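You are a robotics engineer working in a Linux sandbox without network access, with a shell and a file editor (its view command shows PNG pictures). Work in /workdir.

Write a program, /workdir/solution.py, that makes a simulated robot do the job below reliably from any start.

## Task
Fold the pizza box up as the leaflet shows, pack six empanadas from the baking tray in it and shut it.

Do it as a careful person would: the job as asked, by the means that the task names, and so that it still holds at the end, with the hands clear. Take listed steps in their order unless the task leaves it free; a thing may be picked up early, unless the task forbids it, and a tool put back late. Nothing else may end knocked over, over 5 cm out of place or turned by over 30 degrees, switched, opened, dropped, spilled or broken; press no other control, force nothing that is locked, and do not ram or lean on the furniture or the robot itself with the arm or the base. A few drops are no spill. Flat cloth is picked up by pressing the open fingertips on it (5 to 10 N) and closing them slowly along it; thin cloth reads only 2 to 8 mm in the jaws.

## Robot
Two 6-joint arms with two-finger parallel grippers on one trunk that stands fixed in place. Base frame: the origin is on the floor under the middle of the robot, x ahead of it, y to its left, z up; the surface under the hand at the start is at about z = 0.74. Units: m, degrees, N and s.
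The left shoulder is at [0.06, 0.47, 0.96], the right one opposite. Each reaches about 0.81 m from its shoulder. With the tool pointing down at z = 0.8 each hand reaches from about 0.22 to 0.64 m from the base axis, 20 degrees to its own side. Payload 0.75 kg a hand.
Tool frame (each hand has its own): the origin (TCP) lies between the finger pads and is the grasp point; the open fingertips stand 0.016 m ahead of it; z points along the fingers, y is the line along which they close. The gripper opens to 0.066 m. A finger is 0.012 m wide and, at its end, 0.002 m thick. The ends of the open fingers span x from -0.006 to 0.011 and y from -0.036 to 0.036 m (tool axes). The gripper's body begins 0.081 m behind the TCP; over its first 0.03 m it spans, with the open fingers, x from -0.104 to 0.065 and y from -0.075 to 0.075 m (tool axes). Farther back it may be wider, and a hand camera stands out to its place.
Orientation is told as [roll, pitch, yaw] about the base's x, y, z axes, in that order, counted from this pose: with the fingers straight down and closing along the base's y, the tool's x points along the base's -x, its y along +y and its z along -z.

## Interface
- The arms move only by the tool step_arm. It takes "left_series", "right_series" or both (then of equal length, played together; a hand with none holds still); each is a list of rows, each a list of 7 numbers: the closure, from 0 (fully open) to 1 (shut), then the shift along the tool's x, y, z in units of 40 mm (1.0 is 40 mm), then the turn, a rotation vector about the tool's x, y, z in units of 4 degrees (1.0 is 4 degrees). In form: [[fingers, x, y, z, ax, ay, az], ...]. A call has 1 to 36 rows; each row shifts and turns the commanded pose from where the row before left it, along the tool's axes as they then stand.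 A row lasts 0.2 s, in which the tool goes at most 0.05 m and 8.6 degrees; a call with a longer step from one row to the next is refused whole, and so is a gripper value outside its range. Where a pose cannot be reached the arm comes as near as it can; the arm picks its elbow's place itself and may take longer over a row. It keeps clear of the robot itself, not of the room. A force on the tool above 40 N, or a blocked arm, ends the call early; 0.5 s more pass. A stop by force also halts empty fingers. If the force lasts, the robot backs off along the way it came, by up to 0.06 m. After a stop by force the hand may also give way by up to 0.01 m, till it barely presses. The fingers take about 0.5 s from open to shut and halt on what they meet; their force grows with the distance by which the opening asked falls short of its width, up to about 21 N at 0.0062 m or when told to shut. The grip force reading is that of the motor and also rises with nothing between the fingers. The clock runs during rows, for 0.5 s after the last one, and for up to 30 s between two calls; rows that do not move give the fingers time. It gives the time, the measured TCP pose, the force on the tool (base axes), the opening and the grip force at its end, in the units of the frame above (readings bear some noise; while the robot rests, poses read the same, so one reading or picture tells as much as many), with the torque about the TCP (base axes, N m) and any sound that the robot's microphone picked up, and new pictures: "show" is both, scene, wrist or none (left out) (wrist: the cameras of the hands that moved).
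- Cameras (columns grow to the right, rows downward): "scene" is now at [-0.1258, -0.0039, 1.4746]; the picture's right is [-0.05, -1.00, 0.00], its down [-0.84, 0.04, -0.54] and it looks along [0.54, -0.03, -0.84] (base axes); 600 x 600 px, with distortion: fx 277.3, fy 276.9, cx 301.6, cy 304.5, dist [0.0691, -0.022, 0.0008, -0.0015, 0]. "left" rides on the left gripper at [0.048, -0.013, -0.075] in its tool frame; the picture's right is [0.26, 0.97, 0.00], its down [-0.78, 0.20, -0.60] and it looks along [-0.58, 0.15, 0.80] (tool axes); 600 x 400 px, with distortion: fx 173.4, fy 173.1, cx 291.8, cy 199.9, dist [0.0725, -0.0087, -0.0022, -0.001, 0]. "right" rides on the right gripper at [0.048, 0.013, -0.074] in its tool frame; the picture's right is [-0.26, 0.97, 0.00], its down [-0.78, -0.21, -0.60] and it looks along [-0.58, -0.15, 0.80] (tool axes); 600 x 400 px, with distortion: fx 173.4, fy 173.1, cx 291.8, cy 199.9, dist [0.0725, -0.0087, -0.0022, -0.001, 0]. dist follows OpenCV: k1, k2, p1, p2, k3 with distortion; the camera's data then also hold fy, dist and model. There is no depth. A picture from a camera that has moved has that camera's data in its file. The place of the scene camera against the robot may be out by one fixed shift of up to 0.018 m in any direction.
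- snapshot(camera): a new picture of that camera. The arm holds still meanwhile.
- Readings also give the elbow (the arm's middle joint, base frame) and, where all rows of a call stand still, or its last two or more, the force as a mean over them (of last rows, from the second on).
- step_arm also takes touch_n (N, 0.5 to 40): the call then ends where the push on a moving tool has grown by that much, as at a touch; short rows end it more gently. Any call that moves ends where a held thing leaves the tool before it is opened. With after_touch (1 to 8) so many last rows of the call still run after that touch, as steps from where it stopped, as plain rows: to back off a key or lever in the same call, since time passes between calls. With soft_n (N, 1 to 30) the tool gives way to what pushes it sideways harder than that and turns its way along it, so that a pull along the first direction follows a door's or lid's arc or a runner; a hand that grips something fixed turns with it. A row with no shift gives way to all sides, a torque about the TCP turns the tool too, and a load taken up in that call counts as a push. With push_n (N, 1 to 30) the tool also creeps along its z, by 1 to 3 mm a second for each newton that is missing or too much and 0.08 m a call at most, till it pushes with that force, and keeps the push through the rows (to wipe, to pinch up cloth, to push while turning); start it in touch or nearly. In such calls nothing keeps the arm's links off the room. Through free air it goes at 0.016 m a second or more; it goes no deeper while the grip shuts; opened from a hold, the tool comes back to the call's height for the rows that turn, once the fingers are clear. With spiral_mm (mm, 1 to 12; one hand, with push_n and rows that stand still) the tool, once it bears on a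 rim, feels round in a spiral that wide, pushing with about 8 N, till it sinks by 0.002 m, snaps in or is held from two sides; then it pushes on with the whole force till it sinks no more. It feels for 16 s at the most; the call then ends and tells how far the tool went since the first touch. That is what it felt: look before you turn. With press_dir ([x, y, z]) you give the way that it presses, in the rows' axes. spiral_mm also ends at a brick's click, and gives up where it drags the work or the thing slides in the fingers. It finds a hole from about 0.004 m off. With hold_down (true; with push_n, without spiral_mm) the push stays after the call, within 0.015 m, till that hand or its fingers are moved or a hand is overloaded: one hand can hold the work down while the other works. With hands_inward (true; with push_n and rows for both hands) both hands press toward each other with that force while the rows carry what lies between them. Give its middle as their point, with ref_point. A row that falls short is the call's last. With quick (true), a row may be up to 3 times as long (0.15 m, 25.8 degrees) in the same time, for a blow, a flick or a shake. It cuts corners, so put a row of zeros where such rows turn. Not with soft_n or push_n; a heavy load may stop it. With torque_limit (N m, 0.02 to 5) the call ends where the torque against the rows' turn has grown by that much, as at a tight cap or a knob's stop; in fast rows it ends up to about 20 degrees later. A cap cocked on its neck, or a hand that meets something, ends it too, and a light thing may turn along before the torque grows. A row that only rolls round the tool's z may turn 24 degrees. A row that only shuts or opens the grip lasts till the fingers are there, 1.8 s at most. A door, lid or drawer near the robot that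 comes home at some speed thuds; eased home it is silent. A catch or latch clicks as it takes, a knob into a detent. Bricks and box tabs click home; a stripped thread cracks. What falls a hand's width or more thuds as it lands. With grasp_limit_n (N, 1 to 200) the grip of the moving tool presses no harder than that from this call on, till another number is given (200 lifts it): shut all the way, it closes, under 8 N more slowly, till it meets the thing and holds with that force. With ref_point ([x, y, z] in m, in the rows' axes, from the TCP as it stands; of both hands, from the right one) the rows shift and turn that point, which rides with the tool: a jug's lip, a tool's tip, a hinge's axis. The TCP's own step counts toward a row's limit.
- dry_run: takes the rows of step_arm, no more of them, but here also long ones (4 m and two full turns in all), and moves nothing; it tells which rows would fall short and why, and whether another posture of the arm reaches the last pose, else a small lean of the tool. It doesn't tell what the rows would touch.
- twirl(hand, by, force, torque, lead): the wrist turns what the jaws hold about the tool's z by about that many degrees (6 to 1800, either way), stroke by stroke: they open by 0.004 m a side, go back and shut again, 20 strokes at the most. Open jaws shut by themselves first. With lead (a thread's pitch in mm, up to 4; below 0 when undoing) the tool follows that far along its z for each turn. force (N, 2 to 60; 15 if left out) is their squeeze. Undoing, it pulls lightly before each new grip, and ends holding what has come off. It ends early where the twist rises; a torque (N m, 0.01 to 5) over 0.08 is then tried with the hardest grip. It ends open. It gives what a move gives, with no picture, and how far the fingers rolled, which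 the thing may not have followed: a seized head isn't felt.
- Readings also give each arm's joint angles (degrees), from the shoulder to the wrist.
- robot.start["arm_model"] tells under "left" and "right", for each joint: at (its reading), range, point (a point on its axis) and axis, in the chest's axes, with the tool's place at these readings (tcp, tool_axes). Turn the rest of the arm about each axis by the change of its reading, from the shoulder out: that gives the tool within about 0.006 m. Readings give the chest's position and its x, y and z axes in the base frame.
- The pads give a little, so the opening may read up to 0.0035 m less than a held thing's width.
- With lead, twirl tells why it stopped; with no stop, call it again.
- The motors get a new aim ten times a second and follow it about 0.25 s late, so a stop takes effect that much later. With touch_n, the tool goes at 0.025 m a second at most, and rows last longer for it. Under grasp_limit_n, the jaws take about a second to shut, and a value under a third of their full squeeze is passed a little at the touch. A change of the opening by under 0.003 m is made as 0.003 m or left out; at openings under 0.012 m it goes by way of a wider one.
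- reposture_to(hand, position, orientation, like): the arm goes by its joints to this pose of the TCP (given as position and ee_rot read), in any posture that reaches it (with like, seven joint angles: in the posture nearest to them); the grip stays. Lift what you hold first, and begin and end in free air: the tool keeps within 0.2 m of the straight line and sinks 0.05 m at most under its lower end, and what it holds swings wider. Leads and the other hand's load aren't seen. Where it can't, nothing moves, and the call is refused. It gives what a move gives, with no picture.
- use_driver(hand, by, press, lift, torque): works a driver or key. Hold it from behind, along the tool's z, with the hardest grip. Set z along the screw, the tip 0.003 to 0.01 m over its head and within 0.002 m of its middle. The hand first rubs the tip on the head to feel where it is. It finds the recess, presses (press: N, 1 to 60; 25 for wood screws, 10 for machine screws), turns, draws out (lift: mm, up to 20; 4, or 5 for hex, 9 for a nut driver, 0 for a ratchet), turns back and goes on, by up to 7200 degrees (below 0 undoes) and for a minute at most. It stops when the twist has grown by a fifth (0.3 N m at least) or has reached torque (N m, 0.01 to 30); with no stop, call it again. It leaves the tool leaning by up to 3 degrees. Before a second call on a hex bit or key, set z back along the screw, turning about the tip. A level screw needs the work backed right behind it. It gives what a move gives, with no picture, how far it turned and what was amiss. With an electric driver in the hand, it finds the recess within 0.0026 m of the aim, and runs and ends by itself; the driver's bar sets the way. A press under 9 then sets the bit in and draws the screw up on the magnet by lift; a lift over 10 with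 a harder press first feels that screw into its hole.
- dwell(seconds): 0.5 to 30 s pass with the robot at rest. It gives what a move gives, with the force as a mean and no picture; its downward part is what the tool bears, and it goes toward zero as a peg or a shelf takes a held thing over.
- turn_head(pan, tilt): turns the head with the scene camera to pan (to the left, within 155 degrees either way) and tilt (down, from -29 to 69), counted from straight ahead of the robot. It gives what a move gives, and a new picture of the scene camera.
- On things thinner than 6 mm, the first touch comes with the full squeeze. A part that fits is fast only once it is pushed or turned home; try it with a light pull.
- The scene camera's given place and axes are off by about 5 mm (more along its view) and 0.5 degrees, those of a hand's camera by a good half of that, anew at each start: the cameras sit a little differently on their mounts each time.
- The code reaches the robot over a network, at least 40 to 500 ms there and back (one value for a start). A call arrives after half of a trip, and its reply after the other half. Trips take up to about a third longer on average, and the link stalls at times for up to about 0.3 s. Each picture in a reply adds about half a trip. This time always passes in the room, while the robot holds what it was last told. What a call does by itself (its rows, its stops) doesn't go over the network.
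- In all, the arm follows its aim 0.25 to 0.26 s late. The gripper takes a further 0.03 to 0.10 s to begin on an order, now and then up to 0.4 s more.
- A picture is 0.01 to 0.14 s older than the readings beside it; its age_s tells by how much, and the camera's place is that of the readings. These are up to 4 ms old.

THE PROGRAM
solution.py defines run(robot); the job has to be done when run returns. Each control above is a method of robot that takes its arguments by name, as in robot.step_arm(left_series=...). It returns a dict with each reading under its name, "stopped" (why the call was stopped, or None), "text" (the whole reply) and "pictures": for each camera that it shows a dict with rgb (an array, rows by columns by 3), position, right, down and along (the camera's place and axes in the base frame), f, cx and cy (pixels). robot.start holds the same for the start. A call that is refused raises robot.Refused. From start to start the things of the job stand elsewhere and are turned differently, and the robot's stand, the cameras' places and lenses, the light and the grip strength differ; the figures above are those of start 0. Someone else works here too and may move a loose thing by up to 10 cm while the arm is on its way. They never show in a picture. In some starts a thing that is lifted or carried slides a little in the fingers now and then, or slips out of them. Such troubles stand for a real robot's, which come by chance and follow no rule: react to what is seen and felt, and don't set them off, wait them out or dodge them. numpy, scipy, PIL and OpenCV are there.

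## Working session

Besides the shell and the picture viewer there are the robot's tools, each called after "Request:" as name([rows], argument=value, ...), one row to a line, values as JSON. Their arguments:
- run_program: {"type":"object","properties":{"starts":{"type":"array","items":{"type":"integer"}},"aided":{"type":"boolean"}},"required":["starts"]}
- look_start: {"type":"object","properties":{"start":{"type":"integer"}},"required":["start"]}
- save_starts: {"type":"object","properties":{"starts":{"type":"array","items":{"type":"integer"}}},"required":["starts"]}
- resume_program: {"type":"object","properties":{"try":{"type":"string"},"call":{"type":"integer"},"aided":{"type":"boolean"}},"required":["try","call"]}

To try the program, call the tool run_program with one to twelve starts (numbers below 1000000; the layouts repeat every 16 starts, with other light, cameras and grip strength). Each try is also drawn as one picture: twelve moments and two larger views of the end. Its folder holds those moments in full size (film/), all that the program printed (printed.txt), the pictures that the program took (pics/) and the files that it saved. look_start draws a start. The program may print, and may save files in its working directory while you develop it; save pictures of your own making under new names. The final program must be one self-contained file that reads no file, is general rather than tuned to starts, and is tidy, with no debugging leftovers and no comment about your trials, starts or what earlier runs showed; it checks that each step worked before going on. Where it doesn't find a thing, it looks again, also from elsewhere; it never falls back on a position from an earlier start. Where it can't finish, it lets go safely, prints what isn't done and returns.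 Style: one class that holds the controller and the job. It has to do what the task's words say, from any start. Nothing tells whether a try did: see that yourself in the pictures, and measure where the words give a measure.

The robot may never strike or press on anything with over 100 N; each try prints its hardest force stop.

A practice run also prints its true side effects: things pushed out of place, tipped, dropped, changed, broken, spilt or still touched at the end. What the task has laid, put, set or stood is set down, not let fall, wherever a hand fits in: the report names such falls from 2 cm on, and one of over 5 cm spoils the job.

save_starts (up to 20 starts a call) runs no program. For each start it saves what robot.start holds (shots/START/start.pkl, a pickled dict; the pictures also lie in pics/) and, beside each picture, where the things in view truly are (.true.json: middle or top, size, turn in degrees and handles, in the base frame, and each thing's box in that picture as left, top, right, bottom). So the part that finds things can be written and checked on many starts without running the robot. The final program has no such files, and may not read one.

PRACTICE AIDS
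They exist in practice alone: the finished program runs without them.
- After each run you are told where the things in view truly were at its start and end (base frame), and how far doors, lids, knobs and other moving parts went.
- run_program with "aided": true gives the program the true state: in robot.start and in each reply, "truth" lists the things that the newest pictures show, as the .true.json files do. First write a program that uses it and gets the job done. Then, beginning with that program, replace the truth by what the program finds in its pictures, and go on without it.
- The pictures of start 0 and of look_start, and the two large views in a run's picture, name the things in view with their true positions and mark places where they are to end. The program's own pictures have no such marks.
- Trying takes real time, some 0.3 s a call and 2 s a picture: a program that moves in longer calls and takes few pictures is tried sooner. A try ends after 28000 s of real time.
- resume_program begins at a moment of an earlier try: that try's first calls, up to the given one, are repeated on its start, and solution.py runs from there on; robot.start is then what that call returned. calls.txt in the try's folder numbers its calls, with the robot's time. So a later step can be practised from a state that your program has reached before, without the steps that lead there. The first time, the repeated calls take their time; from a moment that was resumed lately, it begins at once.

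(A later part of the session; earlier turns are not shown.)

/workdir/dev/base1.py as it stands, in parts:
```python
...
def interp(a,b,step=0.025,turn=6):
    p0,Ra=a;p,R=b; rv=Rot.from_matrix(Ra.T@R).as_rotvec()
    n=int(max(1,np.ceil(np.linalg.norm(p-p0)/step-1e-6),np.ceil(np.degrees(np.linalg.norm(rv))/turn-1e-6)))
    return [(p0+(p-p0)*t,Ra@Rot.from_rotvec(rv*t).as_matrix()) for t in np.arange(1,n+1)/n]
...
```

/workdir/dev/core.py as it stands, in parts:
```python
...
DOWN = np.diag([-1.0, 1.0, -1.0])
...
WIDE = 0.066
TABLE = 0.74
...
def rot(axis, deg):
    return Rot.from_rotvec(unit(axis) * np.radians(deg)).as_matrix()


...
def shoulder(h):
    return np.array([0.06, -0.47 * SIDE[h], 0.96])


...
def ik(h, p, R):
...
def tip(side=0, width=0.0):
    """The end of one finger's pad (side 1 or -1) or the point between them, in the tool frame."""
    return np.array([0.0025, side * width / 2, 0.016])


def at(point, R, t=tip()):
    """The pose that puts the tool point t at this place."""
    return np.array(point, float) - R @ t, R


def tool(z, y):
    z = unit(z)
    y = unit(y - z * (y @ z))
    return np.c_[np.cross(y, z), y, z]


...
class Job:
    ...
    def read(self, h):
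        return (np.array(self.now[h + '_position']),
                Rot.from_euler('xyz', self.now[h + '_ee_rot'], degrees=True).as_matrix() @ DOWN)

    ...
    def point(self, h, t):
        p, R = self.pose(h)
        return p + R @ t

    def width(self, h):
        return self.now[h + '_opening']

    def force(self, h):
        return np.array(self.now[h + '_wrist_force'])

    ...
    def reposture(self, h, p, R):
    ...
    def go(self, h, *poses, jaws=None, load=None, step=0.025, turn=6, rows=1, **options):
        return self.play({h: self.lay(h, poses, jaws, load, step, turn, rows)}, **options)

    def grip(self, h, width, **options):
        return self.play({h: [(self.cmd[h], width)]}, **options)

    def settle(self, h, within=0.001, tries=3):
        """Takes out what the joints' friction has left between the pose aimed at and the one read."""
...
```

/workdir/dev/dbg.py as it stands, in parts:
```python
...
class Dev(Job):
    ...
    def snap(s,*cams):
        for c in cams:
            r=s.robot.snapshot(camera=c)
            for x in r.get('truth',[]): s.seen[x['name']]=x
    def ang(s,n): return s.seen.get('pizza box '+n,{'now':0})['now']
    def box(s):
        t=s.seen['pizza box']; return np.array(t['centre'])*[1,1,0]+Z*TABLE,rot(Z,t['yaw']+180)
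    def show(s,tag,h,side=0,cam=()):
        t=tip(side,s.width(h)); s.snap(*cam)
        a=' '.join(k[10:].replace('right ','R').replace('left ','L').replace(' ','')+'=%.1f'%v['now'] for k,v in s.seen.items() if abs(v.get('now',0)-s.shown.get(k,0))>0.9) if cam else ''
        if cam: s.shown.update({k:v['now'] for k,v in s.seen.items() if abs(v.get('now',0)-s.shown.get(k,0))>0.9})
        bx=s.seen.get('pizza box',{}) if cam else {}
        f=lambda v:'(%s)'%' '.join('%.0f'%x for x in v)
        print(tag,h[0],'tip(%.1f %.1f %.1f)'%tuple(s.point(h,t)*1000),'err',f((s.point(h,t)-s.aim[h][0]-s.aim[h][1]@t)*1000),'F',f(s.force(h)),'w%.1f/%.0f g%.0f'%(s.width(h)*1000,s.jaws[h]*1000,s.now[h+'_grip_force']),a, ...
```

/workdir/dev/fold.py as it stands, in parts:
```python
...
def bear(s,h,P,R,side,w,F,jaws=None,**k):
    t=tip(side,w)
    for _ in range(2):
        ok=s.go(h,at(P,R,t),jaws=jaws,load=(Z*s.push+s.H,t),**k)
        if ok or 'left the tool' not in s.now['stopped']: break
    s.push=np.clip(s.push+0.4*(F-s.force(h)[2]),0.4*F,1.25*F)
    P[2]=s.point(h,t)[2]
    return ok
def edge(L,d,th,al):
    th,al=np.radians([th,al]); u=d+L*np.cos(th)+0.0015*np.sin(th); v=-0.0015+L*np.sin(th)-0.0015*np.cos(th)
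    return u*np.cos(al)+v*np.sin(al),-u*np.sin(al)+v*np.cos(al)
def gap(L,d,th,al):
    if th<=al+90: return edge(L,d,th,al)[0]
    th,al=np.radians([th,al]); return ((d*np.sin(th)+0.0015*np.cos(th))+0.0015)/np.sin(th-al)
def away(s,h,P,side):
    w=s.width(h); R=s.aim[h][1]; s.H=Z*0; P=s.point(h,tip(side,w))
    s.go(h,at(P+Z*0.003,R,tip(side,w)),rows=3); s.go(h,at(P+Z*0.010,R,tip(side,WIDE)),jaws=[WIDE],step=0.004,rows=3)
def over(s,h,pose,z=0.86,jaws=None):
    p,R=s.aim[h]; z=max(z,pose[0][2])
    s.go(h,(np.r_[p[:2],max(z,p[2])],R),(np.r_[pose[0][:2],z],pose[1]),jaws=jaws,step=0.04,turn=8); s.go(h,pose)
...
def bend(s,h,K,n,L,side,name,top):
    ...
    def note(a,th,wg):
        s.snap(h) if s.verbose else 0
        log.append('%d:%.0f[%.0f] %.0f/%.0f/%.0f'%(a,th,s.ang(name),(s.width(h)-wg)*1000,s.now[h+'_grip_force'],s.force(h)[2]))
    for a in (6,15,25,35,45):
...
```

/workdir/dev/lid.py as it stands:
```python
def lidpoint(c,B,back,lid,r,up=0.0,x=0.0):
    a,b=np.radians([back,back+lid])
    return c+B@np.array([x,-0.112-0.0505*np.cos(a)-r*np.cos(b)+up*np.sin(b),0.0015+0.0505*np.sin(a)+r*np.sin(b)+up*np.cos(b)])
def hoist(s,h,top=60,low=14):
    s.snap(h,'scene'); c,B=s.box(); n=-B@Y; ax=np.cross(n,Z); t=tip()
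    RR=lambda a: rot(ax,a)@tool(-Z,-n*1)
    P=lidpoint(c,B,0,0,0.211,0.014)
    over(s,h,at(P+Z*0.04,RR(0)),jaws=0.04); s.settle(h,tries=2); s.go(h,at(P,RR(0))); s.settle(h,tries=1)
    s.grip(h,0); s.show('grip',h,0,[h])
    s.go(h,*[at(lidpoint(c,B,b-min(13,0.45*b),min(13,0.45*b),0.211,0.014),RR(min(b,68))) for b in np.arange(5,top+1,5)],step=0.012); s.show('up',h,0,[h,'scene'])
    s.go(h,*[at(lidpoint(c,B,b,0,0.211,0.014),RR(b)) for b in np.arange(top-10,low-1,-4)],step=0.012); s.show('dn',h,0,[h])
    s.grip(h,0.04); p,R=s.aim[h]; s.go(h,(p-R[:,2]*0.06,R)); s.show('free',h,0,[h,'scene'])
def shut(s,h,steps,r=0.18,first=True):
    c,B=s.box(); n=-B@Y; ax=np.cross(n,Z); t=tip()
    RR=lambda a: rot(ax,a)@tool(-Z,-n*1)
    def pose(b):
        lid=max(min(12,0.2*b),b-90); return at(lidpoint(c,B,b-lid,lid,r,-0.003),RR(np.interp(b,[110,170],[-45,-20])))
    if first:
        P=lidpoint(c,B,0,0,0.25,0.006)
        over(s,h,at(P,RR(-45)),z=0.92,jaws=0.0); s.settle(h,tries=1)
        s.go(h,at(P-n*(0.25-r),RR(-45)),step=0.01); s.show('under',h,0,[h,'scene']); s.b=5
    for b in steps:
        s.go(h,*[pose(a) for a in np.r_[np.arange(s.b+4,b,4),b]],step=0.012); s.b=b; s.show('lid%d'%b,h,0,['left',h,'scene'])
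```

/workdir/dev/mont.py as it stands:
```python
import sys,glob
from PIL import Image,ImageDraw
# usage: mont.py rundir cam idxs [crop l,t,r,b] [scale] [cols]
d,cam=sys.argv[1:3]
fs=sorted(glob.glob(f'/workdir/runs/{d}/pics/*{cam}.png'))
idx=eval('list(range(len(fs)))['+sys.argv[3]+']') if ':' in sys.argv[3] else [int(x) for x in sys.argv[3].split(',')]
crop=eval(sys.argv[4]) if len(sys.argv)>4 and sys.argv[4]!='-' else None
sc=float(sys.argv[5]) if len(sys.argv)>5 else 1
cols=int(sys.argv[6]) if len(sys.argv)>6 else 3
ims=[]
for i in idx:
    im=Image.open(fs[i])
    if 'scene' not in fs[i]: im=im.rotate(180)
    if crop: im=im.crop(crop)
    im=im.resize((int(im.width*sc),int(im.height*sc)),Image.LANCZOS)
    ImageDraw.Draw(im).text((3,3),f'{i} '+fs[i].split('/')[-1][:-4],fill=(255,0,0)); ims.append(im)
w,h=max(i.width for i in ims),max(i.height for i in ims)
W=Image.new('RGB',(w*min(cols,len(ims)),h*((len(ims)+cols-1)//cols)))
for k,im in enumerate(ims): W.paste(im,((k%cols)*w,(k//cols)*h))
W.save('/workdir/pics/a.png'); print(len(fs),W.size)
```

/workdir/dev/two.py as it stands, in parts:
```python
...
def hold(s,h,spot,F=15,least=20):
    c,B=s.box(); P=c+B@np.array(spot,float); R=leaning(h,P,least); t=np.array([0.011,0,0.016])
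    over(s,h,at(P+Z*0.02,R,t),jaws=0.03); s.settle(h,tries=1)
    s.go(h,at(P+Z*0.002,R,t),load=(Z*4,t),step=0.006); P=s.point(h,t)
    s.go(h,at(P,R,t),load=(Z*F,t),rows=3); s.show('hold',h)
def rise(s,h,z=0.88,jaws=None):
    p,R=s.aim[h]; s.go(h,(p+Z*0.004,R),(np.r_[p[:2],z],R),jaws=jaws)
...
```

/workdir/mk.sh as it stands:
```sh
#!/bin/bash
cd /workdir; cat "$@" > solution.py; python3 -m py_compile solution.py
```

```bash
cd /workdir && python3 - <<'EOF'
import re
s=open('dev/dbg.py').read()
s=s.replace("for x in r.get('truth',[]): s.seen[x['name']]=x","""for x in r.get('truth',[]): s.seen[x['name']]=x
            s.food=[x for x in r.get('truth',[]) if x['name']=='empanada']""")
open('dev/dbg.py','w').write(s)
EOF
cat >> dev/lid.py <<'EOF'
def shift(s,h,goal,yaw=0):
    s.snap(h,'scene'); c,B=s.box(); k=np.array([0,0.107,0.022]); R=tool(-Z,B@Y); t=tip(); B2=rot(Z,yaw)
    over(s,h,at(c+B@k+Z*0.045,R),jaws=0.04); s.settle(h,tries=2); s.go(h,at(c+B@k,R)); s.settle(h,tries=1)
    s.grip(h,0,grasp_limit_n=200); s.go(h,at(np.r_[goal,TABLE]+B2@k,tool(-Z,B2@Y)),step=0.01,turn=2); s.settle(h,tries=1)
    s.grip(h,0.035); rise(s,h,0.85); s.show('shift',h,0,[h,'scene'])
def carry(s,h,e,spot,lean):
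    c,B=s.box(); P=np.r_[e['centre'][:2],0.7475]; u=rot(Z,e['yaw'])@X
    if u@(P-shoulder(h))<0: u=-u
    RR=lambda u: tool(u*np.sin(np.radians(lean))-Z*np.cos(np.radians(lean)),np.cross(Z,u))
    t=np.array([0.0,0,0.012]); R=RR(u); P+=Z*(0.002+0.007*np.sin(np.radians(lean)))
    over(s,h,at(P+Z*0.04,R,t),jaws=0.058); s.settle(h,tries=2); s.snap(h); s.go(h,at(P,R,t),step=0.012); s.settle(h,tries=1)
    s.grip(h,0,grasp_limit_n=4); s.show('got',h,0,[h])
    Q=c+B@np.array(spot)+Z*(P[2]-0.741); R2=RR(-B@Y)
    over(s,h,at(Q+Z*0.02,R2,t),z=0.87); s.settle(h,tries=1); s.go(h,at(Q,R2,t),step=0.008); s.settle(h,tries=1); s.show('set',h,0,[h])
    s.grip(h,s.width(h)+0.014); rise(s,h,0.87)
EOF
cat > dev/t.py <<'EOF'
def run(robot):
    s=Dev(robot); h='right'; s.verbose=False
    s.reposture('right',[0.38,-0.40,0.88],DOWN)
    s.reposture('left',[0.38,0.10,0.90],DOWN)
    shift(s,'left',[0.36,-0.04])
    hold(s,'left',[0,0.05,0],15,35)
    hoist(s,h,75)
    shut(s,h,[120])
    shut(s,h,[100,80,60],first=False); s.go(h,(np.array([0.36,-0.45,0.98]),s.aim[h][1]))
    rise(s,'left',0.88); s.go('left',(np.array([0.33,0.45,0.95]),DOWN),step=0.04,turn=8)
    s.show('up',h,0,[h,'left','scene'])
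    food=sorted(s.food,key=lambda e:e['centre'][0])
    for e,spot in zip(food,[(x,y,0) for y in (-0.045,0.04) for x in (0.06,0,-0.06)]):
        carry(s,'left',e,spot,33 if spot[1]<0 else 15)
    s.show('end','left',0,['left','scene'])
EOF
sed -i 's/np.r_\[np.arange(s.b+4,b,4),b\]/np.linspace(s.b,b,int(abs(b-s.b)\/4)+2)[1:]/' dev/lid.py
./mk.sh dev/core.py dev/dbg.py dev/fold.py dev/two.py dev/lid.py dev/t.py
```

```text
(no output)
```

Request:
resume_program(try="057_start0", call=1058, aided=true)

```text
start 0: the program crashed; ended at 1491 s after 32 calls; force stops 0; side effects: pizza box flap is still touched; pizza box roll is still touched; picture: runs/060_start0/film.png
truly, at the start (base frame, m): pizza box middle [0.43, -0.1, 0.741], turned -180.0 degrees; empanada middle [0.49, 0.329, 0.757], turned -161.0 degrees; pizza box inside top [0.43, -0.102, 0.743], turned -180.0 degrees; empanada middle [0.427, 0.233, 0.757], turned 10.0 degrees; empanada middle [0.407, 0.307, 0.757], turned 21.0 degrees; empanada middle [0.51, 0.255, 0.757], turned 18.0 degrees; empanada middle [0.593, 0.277, 0.757], turned -168.0 degrees; empanada middle [0.574, 0.351, 0.757], turned 8.0 degrees; pizza box right side middle [0.299, -0.1, 0.741], turned to 0.0 degrees (shut 90.0, open 0.0); baking tray middle [0.5, 0.292, 0.746], turned -75.0 degrees; pizza box right front ear middle [0.299, 0.037, 0.741], turned to -0.0 degrees (shut 90.0, open 0.0); pizza box front wall middle [0.43, 0.036, 0.741], turned to -0.0 degrees (shut 90.0, open 0.0); pizza box wall top middle [0.43, 0.064, 0.741], turned to 0.0 degrees (shut 90.0, open 0.0); pizza box inner wall middle [0.43, 0.091, 0.741], turned to 0.0 degrees (shut 90.0, open 0.0); pizza box right back ear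 middle [0.299, -0.236, 0.741], turned to 0.0 degrees (shut 90.0, open 0.0); pizza box back wall middle [0.43, -0.237, 0.741], turned to -0.0 degrees (shut 90.0, open 0.0)
truly, at the end (base frame, m): pizza box middle [0.362, -0.04, 0.741], turned -180.0 degrees; pizza box inside top [0.362, -0.042, 0.743], turned -180.0 degrees; empanada middle [0.427, 0.233, 0.757], turned 10.0 degrees; empanada middle [0.407, 0.307, 0.757], turned 21.0 degrees; empanada middle [0.51, 0.255, 0.757], turned 18.0 degrees; empanada middle [0.593, 0.277, 0.757], turned -168.0 degrees; empanada middle [0.574, 0.351, 0.757], turned 8.0 degrees; pizza box lid flap middle [0.362, -0.251, 0.982], turned to 89.8 degrees (shut 90.0, open 0.0); pizza box inner wall middle [0.361, 0.065, 0.766], turned to 88.5 degrees (shut 90.0, open 0.0); pizza box wall top middle [0.361, 0.069, 0.79], turned to 90.7 degrees (shut 90.0, open 0.0); pizza box front wall middle [0.361, 0.072, 0.766], turned to 89.4 degrees (shut 90.0, open 0.0); pizza box lid middle [0.362, -0.227, 0.876], turned to 16.8 degrees (shut 90.0, open 0.0); pizza box right side middle [0.255, -0.04, 0.766], turned to 89.8 degrees (shut 90.0, open 0.0); pizza box left side middle [0.468, -0.04, 0.766], turned to 90.4 degrees (shut 90.0, open 0.0); pizza box left lid wing middle [0.468, -0.211, 0.887], turned to 77.4 degrees (shut 90.0, open 0.0); pizza box right lid wing middle [0.255, -0.211, 0.887], turned to 73.7 degrees (shut 90.0, open 0.0)
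truly, parts that move: pizza box right side turns from 90 (shut) to 0 (open) degrees: 0 at the start, 0 to 89.8 on the way, 89.8 at the end; pizza box right front ear turns from 90 (shut) to 0 (open) degrees: -0 at the start, -0 to -0 on the way, -0 at the end; pizza box front wall turns from 90 (shut) to 0 (open) degrees: -0 at the start, -0 to 90.5 on the way, 89.4 at the end; pizza box wall top turns from 90 (shut) to 0 (open) degrees: 0 at the start, 0 to 91.7 on the way, 90.7 at the end; pizza box inner wall turns from 90 (shut) to 0 (open) degrees: 0 at the start, 0 to 88.8 on the way, 88.5 at the end; pizza box right back ear turns from 90 (shut) to 0 (open) degrees: 0 at the start, 0 to 93.5 on the way, 93.5 at the end; pizza box back wall turns from 90 (shut) to 0 (open) degrees: -0 at the start, -0.2 to -0 on the way, -0.2 at the end; pizza box left lid wing turns from 90 (shut) to 0 (open) degrees: 77.5 at the start, 77.4 to 77.5 on the way, 77.4 at the end
shift l tip(360.4 67.7 832.5) err (0 1 -2) F (0 0 -6) w34.6/35 g0 Rlidwing=73.8 walltop=90.5 lidflap=84.4 frontwall=89.4 innerwall=88.7 Lfrontear=89.6 Llidwing=77.5 Rside=89.8 Lside=90.4 (363 -40) -179.0 
hold l tip(367.8 0.2 755.8) err (-1 2 -2) F (1 2 10) w29.6/30 g0 
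grip r tip(369.6 -414.6 754.8) err (0 -1 -1) F (2 -0 6) w2.0/0 g21 lidflap=90.6 Rbackear=93.5 (363 -40) -179.0 
  >> ['right hand out of reach, approached as far as the arm can: row 27 (row 27: joint 5 at its end (1 is at the shoulder); short by 0.009 m and 1.0 degrees)']
Traceback (most recent call last):
  File "solution.py", line 452, in run
    hoist(s,h,75)
    ~~~~~^^^^^^^^
  File "solution.py", line 417, in hoist
    s.go(h,*[at(lidpoint(c,B,b-min(13,0.45*b),min(13,0.45*b),0.211,0.014),RR(min(b,68))) for b in np.arange(5,top+1,5)],step=0.012); s.show('up',h,0,[h,'scene'])
    ~~~~^^^^^^^^^^^^^^^^^^^^^^^^^^^^^^^^^^^^^^^^^^^^^^^^^^^^^^^^^^^^^^^^^^^^^^^^^^^^^^^^^^^^^^^^^^^^^^^^^^^^^^^^^^^^^^^^^^^^^^^^^^^
  File "solution.py", line 207, in go
    return self.play({h: self.lay(h, poses, jaws, load, step, turn, rows)}, **options)
           ~~~~~~~~~^^^^^^^^^^^^^^^^^^^^^^^^^^^^^^^^^^^^^^^^^^^^^^^^^^^^^^^^^^^^^^^^^^
  File "solution.py", line 236, in play
    if 'out of reach' in s.now['text']: raise GiveUp('reach')
                                        ^^^^^^^^^^^^^^^^^^^^^
<run_path>.GiveUp: reach
```

```bash
cd /workdir && cat > /tmp/a.py <<'EOF'
exec(open('dev/core.py').read()); exec(open('dev/lid.py').read())
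for c in ([0.39,-0.10,0.74],[0.36,-0.04,0.74]):
  c=np.array(c);B=np.eye(3);n=-Y;ax=np.cross(n,Z)
  for x in (0,0.05):
    for ph in (0,20,30,40):
        out=[]
        for b in (0,45,70,90,105,120):
            R=rot(ax,b)@rot(Y,-ph)@tool(-Z,-n)
            q=ik('right',*at(lidpoint(c,B,b-min(13,.45*b),min(13,.45*b),0.211,0.014,x),R))
            out.append('--' if q is None else '%d:(%.0f %.0f %.0f)'%(b,*np.degrees(q[3:])))
        print(c[:2],x,ph,*out)
EOF
python3 /tmp/a.py
```

```text
[ 0.39 -0.1 ] 0 0 0:(0 34 -1) 45:(-36 90 44) 70:(-47 122 43) 90:(-73 143 21) -- --
[ 0.39 -0.1 ] 0 20 0:(4 4 -5) 45:(-49 75 55) 70:(-56 107 48) 90:(-70 127 31) 105:(-93 135 5) --
[ 0.39 -0.1 ] 0 30 0:(178 14 -179) 45:(-58 69 62) 70:(-61 100 51) 90:(-72 119 34) 105:(-87 127 14) 120:(-112 127 -18)
[ 0.39 -0.1 ] 0 40 0:(179 34 -180) 45:(-69 64 72) 70:(-67 94 55) 90:(-75 111 37) 105:(-86 119 20) 120:(-101 122 -2)
[ 0.39 -0.1 ] 0.05 0 0:(0 40 -1) 45:(-37 91 39) 70:(-53 123 35) -- -- --
[ 0.39 -0.1 ] 0.05 20 0:(1 9 -2) 45:(-50 74 50) 70:(-60 105 42) 90:(-77 124 23) -- --
[ 0.39 -0.1 ] 0.05 30 0:(177 8 -178) 45:(-60 66 58) 70:(-65 98 46) 90:(-77 116 28) 105:(-93 123 7) --
[ 0.39 -0.1 ] 0.05 40 0:(179 26 -180) 45:(-71 61 68) 70:(-71 90 50) 90:(-79 107 33) 105:(-90 115 15) 120:(-106 117 -9)
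[ 0.36 -0.04] 0 0 0:(0 32 11) 45:(-31 95 50) 70:(-44 130 45) -- -- --
[ 0.36 -0.04] 0 20 0:(-69 5 82) 45:(-44 82 60) 70:(-53 115 48) 90:(-75 134 21) -- --
[ 0.36 -0.04] 0 30 0:(-152 18 168) 45:(-52 77 66) 70:(-57 108 50) 90:(-73 126 27) 105:(-100 131 -8) --
[ 0.36 -0.04] 0 40 0:(-160 37 178) 45:(-61 73 74) 70:(-63 101 54) 90:(-74 118 31) 105:(-90 124 7) --
[ 0.36 -0.04] 0.05 0 0:(0 37 9) 45:(-33 96 45) 70:(-52 131 35) -- -- --
[ 0.36 -0.04] 0.05 20 0:(-29 8 40) 45:(-46 81 54) 70:(-57 113 41) 90:(-84 132 9) -- --
[ 0.36 -0.04] 0.05 30 0:(-146 12 158) 45:(-54 74 61) 70:(-61 105 45) 90:(-79 123 20) -- --
[ 0.36 -0.04] 0.05 40 0:(-161 30 175) 45:(-64 69 70) 70:(-67 98 49) 90:(-79 114 27) 105:(-95 119 1) --
```

```bash
cd /workdir && python3 - <<'EOF'
s=open('dev/lid.py').read()
s=s.replace("""    RR=lambda a: rot(ax,a)@tool(-Z,-n*1)
    P=lidpoint(c,B,0,0,0.211,0.014)""","""    RR=lambda a: rot(ax,a)@rot(n,np.interp(a,[30,65],[0,18]))@tool(-Z,-n*1)
    P=lidpoint(c,B,0,0,0.211,0.014)""").replace("s.grip(h,0); s.show('grip',h,0,[h])","s.grip(h,0,grasp_limit_n=10); s.show('grip',h,0,[h])").replace("RR(min(b,68))","RR(min(b,70))")
open('dev/lid.py','w').write(s)
s=open('dev/t.py').read()
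s=s.replace("[0,0.05,0],15,35","[0,0.04,0],15,25").replace("hoist(s,h,75)","hoist(s,h,75,18)")
open('dev/t.py','w').write(s)
EOF
./mk.sh dev/core.py dev/dbg.py dev/fold.py dev/two.py dev/lid.py dev/t.py
```

```text
(no output)
```

Request:
resume_program(try="057_start0", call=1058, aided=true)

```text
start 0: the program ran to its end; ended at 1721 s after 166 calls; force stops 0; side effects: none; picture: runs/061_start0/film.png
truly, at the start (base frame, m): pizza box middle [0.43, -0.1, 0.741], turned -180.0 degrees; empanada middle [0.49, 0.329, 0.757], turned -161.0 degrees; pizza box inside top [0.43, -0.102, 0.743], turned -180.0 degrees; empanada middle [0.427, 0.233, 0.757], turned 10.0 degrees; empanada middle [0.407, 0.307, 0.757], turned 21.0 degrees; empanada middle [0.51, 0.255, 0.757], turned 18.0 degrees; empanada middle [0.593, 0.277, 0.757], turned -168.0 degrees; empanada middle [0.574, 0.351, 0.757], turned 8.0 degrees; pizza box right side middle [0.299, -0.1, 0.741], turned to 0.0 degrees (shut 90.0, open 0.0); baking tray middle [0.5, 0.292, 0.746], turned -75.0 degrees; pizza box right front ear middle [0.299, 0.037, 0.741], turned to -0.0 degrees (shut 90.0, open 0.0); pizza box front wall middle [0.43, 0.036, 0.741], turned to -0.0 degrees (shut 90.0, open 0.0); pizza box wall top middle [0.43, 0.064, 0.741], turned to 0.0 degrees (shut 90.0, open 0.0); pizza box inner wall middle [0.43, 0.091, 0.741], turned to 0.0 degrees (shut 90.0, open 0.0); pizza box right back ear middle [0.299, -0.236, 0.741], turned to 0.0 degrees (shut 90.0, open 0.0); pizza box back wall middle [0.43, -0.237, 0.741], turned to -0.0 degrees (shut 90.0, open 0.0)
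truly, at the end (base frame, m): pizza box middle [0.355, -0.026, 0.741], turned 178.0 degrees; empanada middle [0.416, -0.076, 0.756], turned -92.0 degrees; pizza box inside top [0.355, -0.027, 0.743], turned 178.0 degrees; empanada middle [0.353, -0.076, 0.756], turned -90.0 degrees; empanada middle [0.294, -0.078, 0.756], turned 90.0 degrees; empanada middle [0.42, 0.009, 0.756], turned -91.0 degrees; empanada middle [0.352, 0.006, 0.756], turned -95.0 degrees; empanada middle [0.296, 0.009, 0.756], turned 88.0 degrees; pizza box wall top middle [0.358, 0.083, 0.791], turned to 90.2 degrees (shut 90.0, open 0.0); pizza box right side middle [0.249, -0.023, 0.766], turned to 89.2 degrees (shut 90.0, open 0.0); pizza box right front ear middle [0.281, 0.085, 0.766], turned to 89.6 degrees (shut 90.0, open 0.0); pizza box inner wall middle [0.358, 0.079, 0.766], turned to 88.9 degrees (shut 90.0, open 0.0); pizza box front wall middle [0.358, 0.086, 0.766], turned to 89.4 degrees (shut 90.0, open 0.0); pizza box lid flap middle [0.347, -0.334, 0.917], turned to 84.8 degrees (shut 90.0, open 0.0); pizza box right back ear middle [0.273, -0.13, 0.766], turned to 93.4 degrees (shut 90.0, open 0.0); pizza box left side middle [0.462, -0.029, 0.766], turned to 89.2 degrees (shut 90.0, open 0.0)
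truly, parts that move: pizza box right side turns from 90 (shut) to 0 (open) degrees: 0 at the start, 0 to 89.8 on the way, 89.2 at the end; pizza box right front ear turns from 90 (shut) to 0 (open) degrees: -0 at the start, -0 to 89.6 on the way, 89.6 at the end; pizza box front wall turns from 90 (shut) to 0 (open) degrees: -0 at the start, -0 to 89.5 on the way, 89.4 at the end; pizza box wall top turns from 90 (shut) to 0 (open) degrees: 0 at the start, 0 to 91.9 on the way, 90.2 at the end; pizza box inner wall turns from 90 (shut) to 0 (open) degrees: 0 at the start, 0 to 88.9 on the way, 88.9 at the end; pizza box right back ear turns from 90 (shut) to 0 (open) degrees: 0 at the start, 0 to 93.5 on the way, 93.4 at the end; pizza box back wall turns from 90 (shut) to 0 (open) degrees: -0 at the start, -0.2 to 34.4 on the way, 30.3 at the end; pizza box left lid wing turns from 90 (shut) to 0 (open) degrees: 77.5 at the start, 77.3 to 77.5 on the way, 77.3 at the end
shift l tip(360.6 67.2 832.8) err (1 0 -1) F (-0 -0 -5) w34.6/35 g0 Rlidwing=73.8 walltop=90.6 lidflap=84.4 frontwall=89.4 innerwall=88.6 Lfrontear=89.6 Llidwing=77.4 Rside=89.8 (361 -41) -180.0 
hold l tip(366.0 -6.3 746.2) err (0 -0 -0) F (5 -5 16) w29.5/30 g0 
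grip r tip(360.1 -416.7 753.9) err (-2 -2 -2) F (2 0 4) w2.3/0 g12 lidflap=89.5 Lside=90.4 Rbackear=93.5 (362 -41) -180.0 
up r tip(364.5 -221.3 994.9) err (3 -3 1) F (-5 -12 2) w2.3/0 g12 lid=14.8 lidflap=85.2 (362 -41) -180.0 
dn r tip(359.5 -393.9 848.4) err (-2 -2 0) F (6 3 -2) w2.3/0 g11 lid=-0.5 lidflap=90.6 (361 -41) -180.0 
free r tip(361.3 -370.7 904.0) err (-1 -0 -0) F (-1 -0 -5) w40.3/40 g0 lid=-1.7 lidflap=84.9 (361 -41) -180.0 
under r tip(362.5 -383.1 747.0) err (2 0 -1) F (6 -1 -7) w0.0/0 g16  (361 -41) -180.0 
lid120 r tip(363.3 -66.6 949.8) err (2 -1 0) F (-7 -8 -1) w0.0/0 g16 lid=29.6 (361 -41) -180.0 
lid100 r tip(361.7 -125.3 971.2) err (1 1 1) F (8 6 -1) w0.0/0 g16 lid=20.9 (361 -41) -180.0 
lid80 r tip(362.2 -205.5 966.1) err (1 1 1) F (9 4 0) w0.0/0 g16 lid=17.0 (361 -41) -180.0 
lid60 r tip(362.9 -278.4 933.8) err (2 1 0) F (1 1 3) w0.0/0 g17 lid=13.2 (361 -41) -180.0 
up r tip(360.4 -441.0 969.4) err (3 -2 1) F (-4 4 -2) w0.0/0 g16 lid=9.8 backwall=34.2 Lbackear=89.4 (357 -33) -180.0 
got l tip(410.3 304.6 748.3) err (3 -2 -0) F (-3 3 2) w36.1/0 g5  (357 -33) -180.0 
set l tip(418.0 -79.3 747.8) err (1 -1 0) F (-6 6 4) w36.1/0 g5  (357 -34) -180.0 
got l tip(431.0 231.9 749.9) err (4 -1 1) F (-2 2 4) w36.1/0 g4  (360 -31) 179.0 
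set l tip(357.7 -79.8 749.1) err (1 -1 1) F (-3 4 4) w36.1/0 g4 Lside=89.2 (360 -31) 179.0 
got l tip(490.2 329.9 748.5) err (0 1 -0) F (4 -2 3) w35.9/0 g4  (360 -31) 179.0 
set l tip(299.4 -76.4 747.5) err (0 -1 -0) F (-5 9 5) w35.9/0 g4  (359 -31) 179.0 
got l tip(509.0 254.6 746.3) err (0 0 -0) F (-3 2 4) w36.1/0 g4  (352 -30) 180.0 
set l tip(421.6 10.4 745.8) err (2 1 0) F (-9 10 4) w36.1/0 g3 backwall=32.9 (354 -29) 179.0 
got l tip(572.5 349.7 746.3) err (-0 -1 -1) F (-0 -0 3) w35.4/0 g4  (359 -27) 178.0 
set l tip(354.0 12.8 745.6) err (-1 0 -0) F (-2 2 6) w35.4/0 g4  (359 -27) 178.0 
got l tip(592.3 278.2 746.5) err (1 1 -0) F (-4 1 4) w36.7/0 g4  (360 -27) 178.0 
set l tip(300.8 13.9 745.6) err (0 -3 -0) F (-3 3 2) w36.5/0 g3 backwall=30.3 (359 -27) 178.0 
end l tip(302.7 17.5 853.7) err (2 1 -0) F (0 -0 -5) w50.4/50 g0  (355 -26) 178.0
```

```bash
cd /workdir && tail -1 runs/061_start0/calls.txt && python3 - <<'EOF'
s=open('dev/lid.py').read()
s=s.replace("""        P=lidpoint(c,B,0,0,0.25,0.006)
        over(s,h,at(P,RR(-45)),z=0.92,jaws=0.0); s.settle(h,tries=1)
        s.go(h,at(P-n*(0.25-r),RR(-45)),step=0.01); s.show('under',h,0,[h,'scene']); s.b=5
""","""        P=lidpoint(c,B,0,0,0.26,0.03)
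        over(s,h,at(P,RR(-45)),z=0.95,jaws=0.0); s.b=15; s.go(h,pose(15))
""").replace("s.show('lid%d'%b,h,0,['left',h,'scene'])","s.show('lid%d'%b,h,0,['left','scene'])")
open('dev/lid.py','w').write(s)
EOF
cat > dev/t.py <<'EOF'
def run(robot):
    s=Dev(robot); h='right'; s.verbose=False
    s.reposture('right',[0.38,-0.52,0.98],DOWN)
    s.reposture('left',[0.36,0.16,0.90],DOWN)
    s.show('start',h,0,['left','right','scene'])
    c,B=s.box(); P=c+B@np.array([0,0.121,0.02]); R=tool(-Z*0.866-B@Y*0.5,B@X)
    s.go('left',at(P+B@Y*0.01+Z*0.08,R),at(P+B@Y*0.01,R),at(P,R),jaws=0.05); s.show('stop','left',0,['left'])
    shut(s,h,[90,115,125,130,135,140,150,160,165,170,175,180])
    rise(s,h); s.show('end',h,0,['left',h,'scene'])
EOF
./mk.sh dev/core.py dev/dbg.py dev/fold.py dev/two.py dev/lid.py dev/t.py
```

```text
1224 1720.7 s snapshot
```

Request:
resume_program(try="061_start0", call=1224, aided=true)

```text
start 0: the program ran to its end; ended at 1790 s after 51 calls; force stops 6, the hardest at 40 N; side effects: pizza box lid is still touched; pizza box front is still touched; pizza box flap is still touched; empanada2 does not stay where it was left; empanada6 does not stay where it was left; empanada1 does not stay where it was left; picture: runs/062_start0/film.png
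truly, at the start (base frame, m): pizza box middle [0.43, -0.1, 0.741], turned -180.0 degrees; empanada middle [0.49, 0.329, 0.757], turned -161.0 degrees; pizza box inside top [0.43, -0.102, 0.743], turned -180.0 degrees; empanada middle [0.427, 0.233, 0.757], turned 10.0 degrees; empanada middle [0.407, 0.307, 0.757], turned 21.0 degrees; empanada middle [0.51, 0.255, 0.757], turned 18.0 degrees; empanada middle [0.593, 0.277, 0.757], turned -168.0 degrees; empanada middle [0.574, 0.351, 0.757], turned 8.0 degrees; pizza box right side middle [0.299, -0.1, 0.741], turned to 0.0 degrees (shut 90.0, open 0.0); baking tray middle [0.5, 0.292, 0.746], turned -75.0 degrees; pizza box right front ear middle [0.299, 0.037, 0.741], turned to -0.0 degrees (shut 90.0, open 0.0); pizza box front wall middle [0.43, 0.036, 0.741], turned to -0.0 degrees (shut 90.0, open 0.0); pizza box wall top middle [0.43, 0.064, 0.741], turned to 0.0 degrees (shut 90.0, open 0.0); pizza box inner wall middle [0.43, 0.091, 0.741], turned to 0.0 degrees (shut 90.0, open 0.0); pizza box right back ear middle [0.299, -0.236, 0.741], turned to 0.0 degrees (shut 90.0, open 0.0); pizza box back wall middle [0.43, -0.237, 0.741], turned to -0.0 degrees (shut 90.0, open 0.0)
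truly, at the end (base frame, m): pizza box middle [0.382, 0.008, 0.783], turned -180.0 degrees; empanada middle [0.444, -0.03, 0.814], turned -90.0 degrees; pizza box inside top [0.382, 0.007, 0.785], turned -180.0 degrees; empanada middle [0.381, -0.033, 0.815], turned -88.0 degrees; empanada middle [0.322, -0.036, 0.816], turned 92.0 degrees; empanada middle [0.446, 0.048, 0.783], turned -89.0 degrees; empanada middle [0.377, 0.043, 0.784], turned -93.0 degrees; empanada middle [0.321, 0.045, 0.784], turned 90.0 degrees; pizza box front wall middle [0.381, 0.121, 0.764], turned to 89.7 degrees (shut 90.0, open 0.0); pizza box inner wall middle [0.381, 0.114, 0.768], turned to 96.6 degrees (shut 90.0, open 0.0); pizza box wall top middle [0.381, 0.127, 0.788], turned to 82.5 degrees (shut 90.0, open 0.0); pizza box lid flap middle [0.381, 0.109, 0.942], turned to 132.8 degrees (shut 90.0, open 0.0); pizza box lid middle [0.382, 0.02, 0.916], turned to 41.2 degrees (shut 90.0, open 0.0); pizza box right lid wing middle [0.274, 0.03, 0.9], turned to 72.4 degrees (shut 90.0, open 0.0); pizza box left lid wing middle [0.489, 0.031, 0.9], turned to 73.6 degrees (shut 90.0, open 0.0); pizza box left side middle [0.489, 0.018, 0.806], turned to 88.5 degrees (shut 90.0, open 0.0)
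truly, parts that move: pizza box right side turns from 90 (shut) to 0 (open) degrees: 0 at the start, 0 to 89.8 on the way, 88.6 at the end; pizza box right front ear turns from 90 (shut) to 0 (open) degrees: -0 at the start, -0 to -0 on the way, -0 at the end; pizza box front wall turns from 90 (shut) to 0 (open) degrees: -0 at the start, -0 to 90 on the way, 89.7 at the end; pizza box wall top turns from 90 (shut) to 0 (open) degrees: 0 at the start, 0 to 91.9 on the way, 82.5 at the end; pizza box inner wall turns from 90 (shut) to 0 (open) degrees: 0 at the start, 0 to 96.6 on the way, 96.6 at the end; pizza box right back ear turns from 90 (shut) to 0 (open) degrees: 0 at the start, 0 to 93.5 on the way, 93.4 at the end; pizza box back wall turns from 90 (shut) to 0 (open) degrees: -0 at the start, -0.2 to 90.7 on the way, 90.7 at the end; pizza box left lid wing turns from 90 (shut) to 0 (open) degrees: 77.5 at the start, 73.6 to 77.5 on the way, 73.6 at the end
start r tip(372.1 -520.7 954.0) err (1 -1 2) F (1 -2 -4) w0.0/0 g16 walltop=90.2 frontwall=89.4 innerwall=88.9 Lfrontear=89.6 lidflap=84.8 Rside=89.2 Lside=89.2 lid=8.7 (355 -26) 178.0 
stop l tip(361.0 95.1 759.4) err (2 0 -1) F (-5 4 4) w50.4/50 g0 Rbackear=93.4 (355 -26) 178.0 
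lid90 r tip(349.9 -152.3 969.9) err (-1 -1 -1) F (-7 -5 -1) w0.0/0 g16 lid=17.4 Rlidwing=73.6 Llidwing=77.3 (355 -26) 178.0 
lid115 r tip(352.9 -67.4 955.6) err (-1 -3 -1) F (-6 -7 -1) w0.0/0 g17 lid=24.5 (355 -26) 178.0 
lid125 r tip(355.1 -39.4 940.7) err (1 -2 -0) F (-8 -8 -1) w0.0/0 g16 lid=34.4 (355 -26) 178.0 
lid130 r tip(355.8 -27.0 931.9) err (1 -2 0) F (-7 -9 -0) w0.0/0 g17 lid=39.2 (355 -26) 178.0 
lid135 r tip(358.0 -15.8 928.4) err (3 -3 7) F (-9 -12 5) w0.0/0 g17 lid=41.3 backwall=90.6 (357 -23) 178.0 1
lid140 r tip(360.3 -0.4 934.3) err (4 2 24) F (-9 -16 14) w0.0/0 g16  (359 -21) 179.0 5
  >> ['stopped in row 3 (right hand): the force on the tool passed its limit ']
lid150 r tip(370.9 21.1 940.6) err (0 0 0) F (4 5 6) w0.1/0 g0 walltop=87.1 innerwall=92.1 lidflap=102.4 Llidwing=75.8 (370 -12) 180.0 9
  >> ['stopped in row 8 (right hand): the force on the tool passed its limit ']
lid160 r tip(373.8 34.4 943.9) err (0 -0 0) F (6 8 5) w0.1/0 g0 walltop=84.9 innerwall=94.2 lidflap=113.1 (373 -7) 180.0 11
  >> ['stopped in row 8 (right hand): the force on the tool passed its limit ']
lid165 r tip(376.2 44.1 946.1) err (0 0 0) F (7 7 5) w0.1/0 g1 walltop=84.0 lidflap=120.8 Llidwing=74.8 (376 -3) -180.0 13
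  >> ['stopped in row 9 (right hand): the force on the tool passed its limit ']
lid170 r tip(377.4 50.5 947.3) err (0 -0 -0) F (4 4 3) w0.0/0 g0 innerwall=95.8 lidflap=126.2 (377 -2) -180.0 15
  >> ['stopped in row 8 (right hand): the force on the tool passed its limit ']
lid175 r tip(377.9 55.9 948.5) err (-0 0 0) F (6 8 5) w0.0/0 g0 walltop=83.0 lidflap=130.4 (377 0) -180.0 16
  >> ['stopped in row 9 (right hand): the force on the tool passed its limit ']
lid180 r tip(379.8 58.6 948.7) err (-0 0 -0) F (6 6 4) w0.0/0 g0  (379 3) -180.0 16
end r tip(382.6 81.0 951.5) err (3 22 85) F (-6 -6 34) w0.0/0 g0 lidflap=132.8 Rlidwing=72.4 Llidwing=73.6 (381 8) -180.0 22
```

```bash
cd /workdir && python3 dev/mont.py 062_start0 left 2,4,5,6 - 1.3 2
```

```text
15 (1560, 1040)
```

View /workdir/pics/a.png

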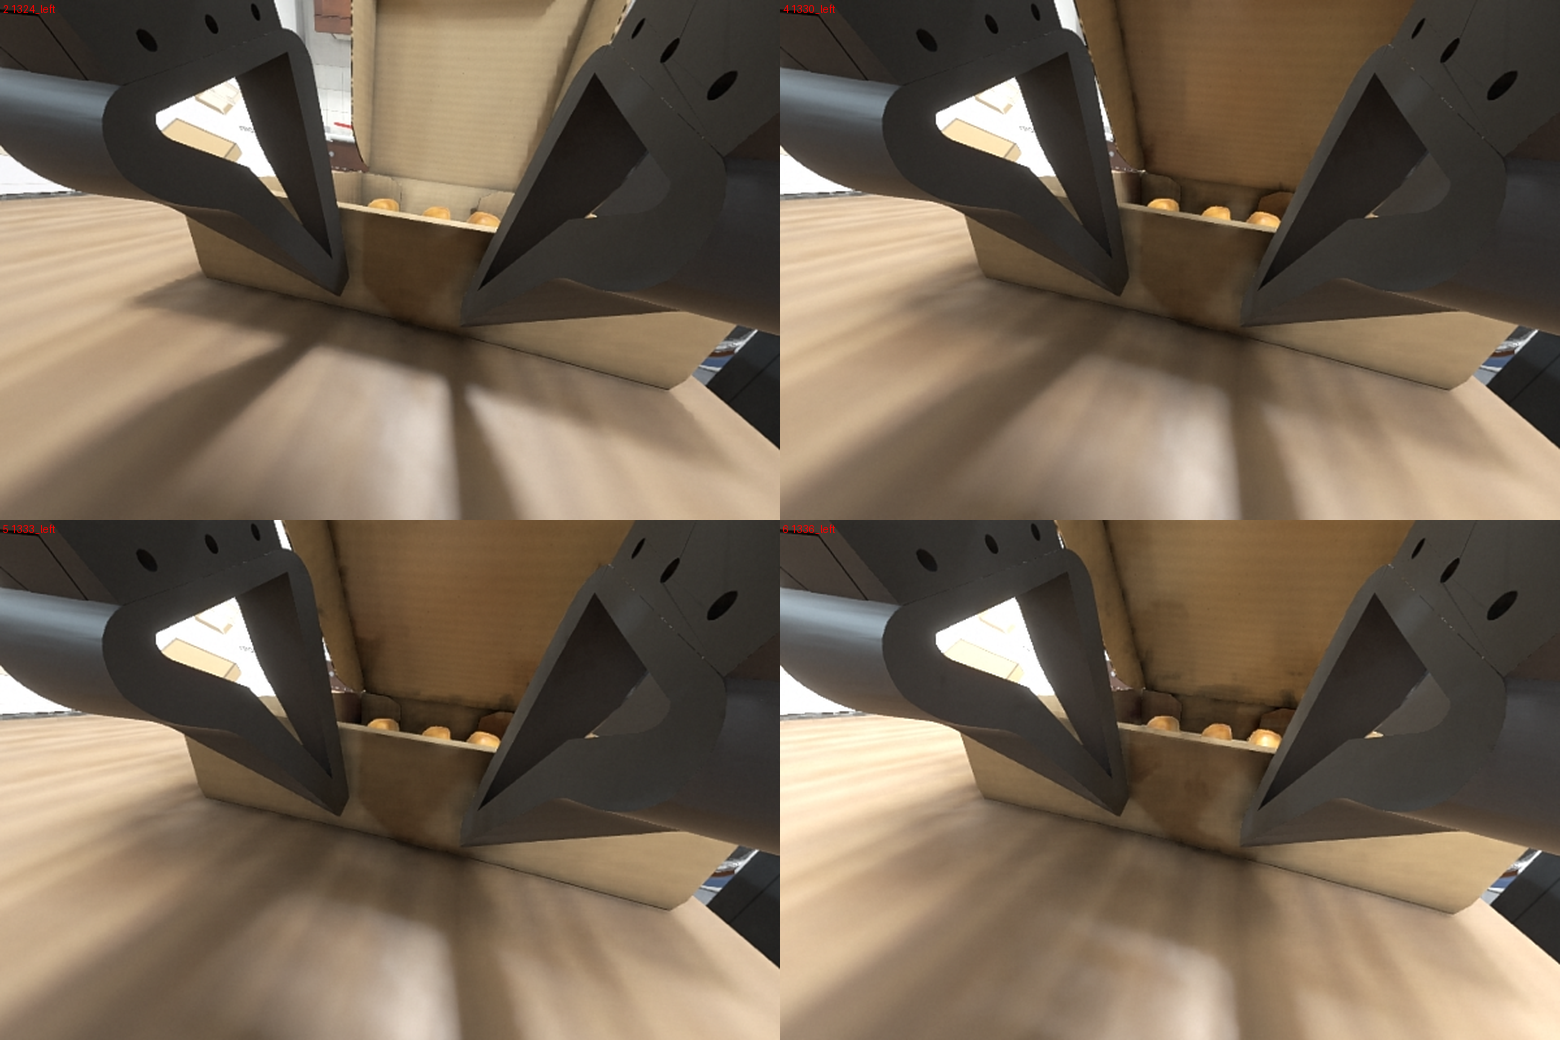

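```bash
cd /workdir && cat runs/056_start0/printed.txt | cut -c1-220 | head -30; cat runs/055_start0/printed.txt | tail -3| cut -c1-200
```

```text
start r tip(369.7 -400.1 853.7) err (0 0 0) F (-0 -0 -5) w0.0/0 g16 Rbackear=95.0 Lbackear=89.4 (382 -108) -178.0 
lid flap lev-2.7 2:61.4/21/23 5:57.8/14/18 9:52.5/10/18 13:41.9/0/23 -> 0.2 [ 381. -106.]
  >> ['stopped in row 3 (right hand): the force on the tool passed its limit at 40 N (the readings are from after the']
lid flap lev-2.6 5:51.0/10/17 9:45.9/10/17 13:40.6/10/27 18:28.5/0/1 -> 1.2 [ 380. -100.]
drag [ 380. -100.] -> [ 386. -108.] -178.0
lid flap lev-2.4 2:63.1/21/22 5:60.2/16/16 9:54.9/10/19 13:43.9/0/23 -> 2.9 [ 386. -104.]
lid flap lev-3.7 5:52.4/21/22 9:47.8/10/17 13:42.3/8/21 18:38.0/8/38 -> 5.1 [386. -97.]
drag [386. -97.] -> [ 387. -106.] -179.0
lid flap d20 6:17[5] -0/14/20 15:30[5] -1/11/28 25:45[5] -7/3/24 35:59[5] -6/0/23 45:73[5] -9/0/19 -> 27.1 [386. -91.]
drag [386. -91.] -> [ 390. -107.] -179.0
lid flap d25 6:37[27] -2/4/14 15:52[27] -2/0/23 25:69[27] -3/0/20 35:86[27] -3/0/22 45:103[27] -4/0/14 45:115[27] -5/0/16 45:127[27] -5/0/18 45:139[27] -4/0/19 45:149[27] -5/4/21 -> 84.7 [ 389. -109.]
  >> ['stopped in row 2 (right hand): the force on the tool passed its limit at 42 N (the readings are from after the']
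right lid wing lev-2.3 5:50.2/20/21 9:49.9/20/27 13:47.1/13/25 18:38.0/0/21 -> 0.2 [ 391. -110.]
right lid wing lev-2.0 5:55.1/21/34 9:54.9/20/26 13:54.3/19/29 18:44.3/0/22 -> 5.0 [ 390. -113.]
  >> ['stopped in row 4 (right hand): the held thing left the tool; the commanded pose is now the measured one']
right lid wing d20 6:17[5] -1/12/22 15:30[5] -5/4/21 25:45[5] -4/4/23 35:59[5] -4/3/20 45:73[5] -9/0/12 -> 27.7 [ 396. -107.]
right lid wing d25 6:38[28] -1/5/15 15:53[28] -2/5/12 25:70[28] -3/1/15 35:88[28] -2/0/18 45:105[28] -3/0/16 45:117[28] -4/1/17 45:129[28] -5/0/18 45:135[28] -4/0/20 -> 67.5 [406. -99.]
drag [406. -99.] -> [ 398. -107.] -175.0
right lid wing d39 6:96[67] -1/1/16 15:105[67] -2/2/13 25:115[67] -1/1/13 35:125[67] -1/0/11 45:135[67] -3/0/11 -> 74.1 [407. -99.]
drag [407. -99.] -> [ 398. -109.] -172.0
left lid wing lev-2.6 9:57.5/20/26 13:56.9/19/28 18:56.2/17/28 24:46.1/0/27 -> 9.5 [ 395. -109.]
  >> ['stopped in row 4 (right hand): the force on the tool passed its limit at 40 N (the readings are from after the']
left lid wing d21 6:21[10] -1/12/20 15:34[10] -5/4/23 25:49[10] -4/3/20 35:64[10] -4/2/17 45:78[10] -4/2/-1 -> 30.8 [ 392. -109.]
  >> ["right hand out of reach, approached as far as the arm can: row 1 (row 1: the arm can't take that pose from thi"]
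left lid wing d29 6:42[31] -1/3/18 15:58[31] -2/1/16 25:78[31] -3/1/16 35:98[31] -2/0/6 45:122[31] 9/2/8 45:134[31] -2/2/2 45:135[31] -2/1/9 -> 53.8 [ 383. -109.]
  >> ["right hand out of reach, approached as far as the arm can: row 5 (row 5: the arm would meet the robot's body; "]
left lid wing d52 6:74[54] -3/0/-4 15:105[54] -2/0/-4 25:115[54] -2/0/-4 35:125[54] -0/0/-4 45:135[54] -1/0/-3 -> 43.6 [ 383. -109.]
  >> ["right hand out of reach, approached as far as the arm can: row 3 (row 3: the arm would meet the robot's body; "]
left lid wing d39 6:57[44] -3/0/-4 15:81[44] -2/0/-4 25:115[44] -2/0/-4 35:125[44] -1/0/-4 45:135[44] -3/0/-1 -> 40.6 [376. -99.]
drag [376. -99.] -> [376. -99.] -178.0
    def ang(s,n): return s.seen['pizza box '+n]['now']
                         ~~~~~~^^^^^^^^^^^^^^^^
KeyError: 'pizza box lid flap'
```

```bash
cd /workdir && cat >> dev/lid.py <<'EOF'
def flatten(s,h,K,n,L,side,name,top=168,F=20):
    s.snap(h,'scene'); th0=s.ang(name); c,B=s.box(); n=B@np.array(n,float); K=c+B@np.array(K,float); ax=np.cross(n,Z); log=[]
    RR=lambda a: rot(ax,a)@tool(-Z,-n*side)
    w=WIDE; I=tip(side,w); d=L+0.003; P=K-n*d; s.H=n*0
    over(s,h,at(P+Z*(L+0.008),RR(0),I),jaws=w); s.settle(h,tries=2)
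    s.go(h,at(P+Z*0.008,RR(0),I),at(P+Z*0.002,RR(0),I),load=(Z*5,I),step=0.006)
    P=s.point(h,I); s.push=12; bear(s,h,P,RR(0),side,w,15,rows=2); d=(K-P)@n; r=L-0.012
    for th in np.r_[th0+3,np.arange(100,top-5,15),top]:
        u,v=edge(r,d,th,0); v=max(v+0.001,0.001); a=min(38,np.degrees(np.arctan2(v,u))) if th>90 else 20
        wg=max(np.hypot(u,v),gap(L,d,th,a)) if th<90+a else np.hypot(u,v)
        bear(s,h,P,RR(a),side,wg,np.interp(th,[100,150],[15,F]),jaws=[min(WIDE,wg-0.001)],turn=3,rows=2); s.snap(h)
        log.append('%d:%.0f[%.0f] %.0f/%.0f/%.0f'%(a,th,s.ang(name),(s.width(h)-wg)*1000,s.now[h+'_grip_force'],s.force(h)[2]))
    away(s,h,P,side)
    s.go(h,at(P+Z*0.08,RR(0),tip(side,WIDE))); s.snap(h,'scene'); print(name,'d%.0f'%(d*1000),' '.join(log),'-> %.1f'%s.ang(name),np.round(s.box()[0][:2]*1000))
def unbend(s,h,to):
    s.snap(h,'scene'); c,B=s.box(); n=-B@Y; ax=np.cross(n,Z); K=lidpoint(c,B,0,0,0.211)
    pose=lambda a: at(K+rot(ax,a)@Z*0.02,rot(ax,a)@tool(-Z,-n))
    p=pose(0); over(s,h,(p[0]+Z*0.04,p[1]),jaws=0.04); s.settle(h,tries=2); s.go(h,p); s.grip(h,0,grasp_limit_n=200)
    s.go(h,pose(-20),pose(-40),pose(to-90)); s.show('unbend',h,0,[h]); s.go(h,pose(-30)); s.grip(h,0.04); p,R=s.aim[h]; s.go(h,(p-R[:,2]*0.05,R)); s.show('unbent',h,0,[h,'scene'])
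EOF
cat > dev/t.py <<'EOF'
def run(robot):
    s=Dev(robot); h='right'; s.verbose=False
    s.reposture('right',[0.38,-0.36,0.88],tool(-Z,-X))
    s.reposture('left',[0.38,0.10,0.90],DOWN)
    shift(s,'left',[0.385,-0.07]); rise(s,'left',0.9)
    flatten(s,h,[0.101,-0.25,0],X,0.042,1,'left lid wing')
    flatten(s,h,[-0.101,-0.27,0],-X,0.042,-1,'right lid wing')
    shift(s,'left',[0.36,-0.04])
    hold(s,'left',[0,0.04,0],15,25)
    s.go(h,(np.array([0.38,-0.36,0.88]),DOWN))
    unbend(s,h,35)
EOF
./mk.sh dev/core.py dev/dbg.py dev/fold.py dev/two.py dev/lid.py dev/t.py
```

```text
(no output)
```

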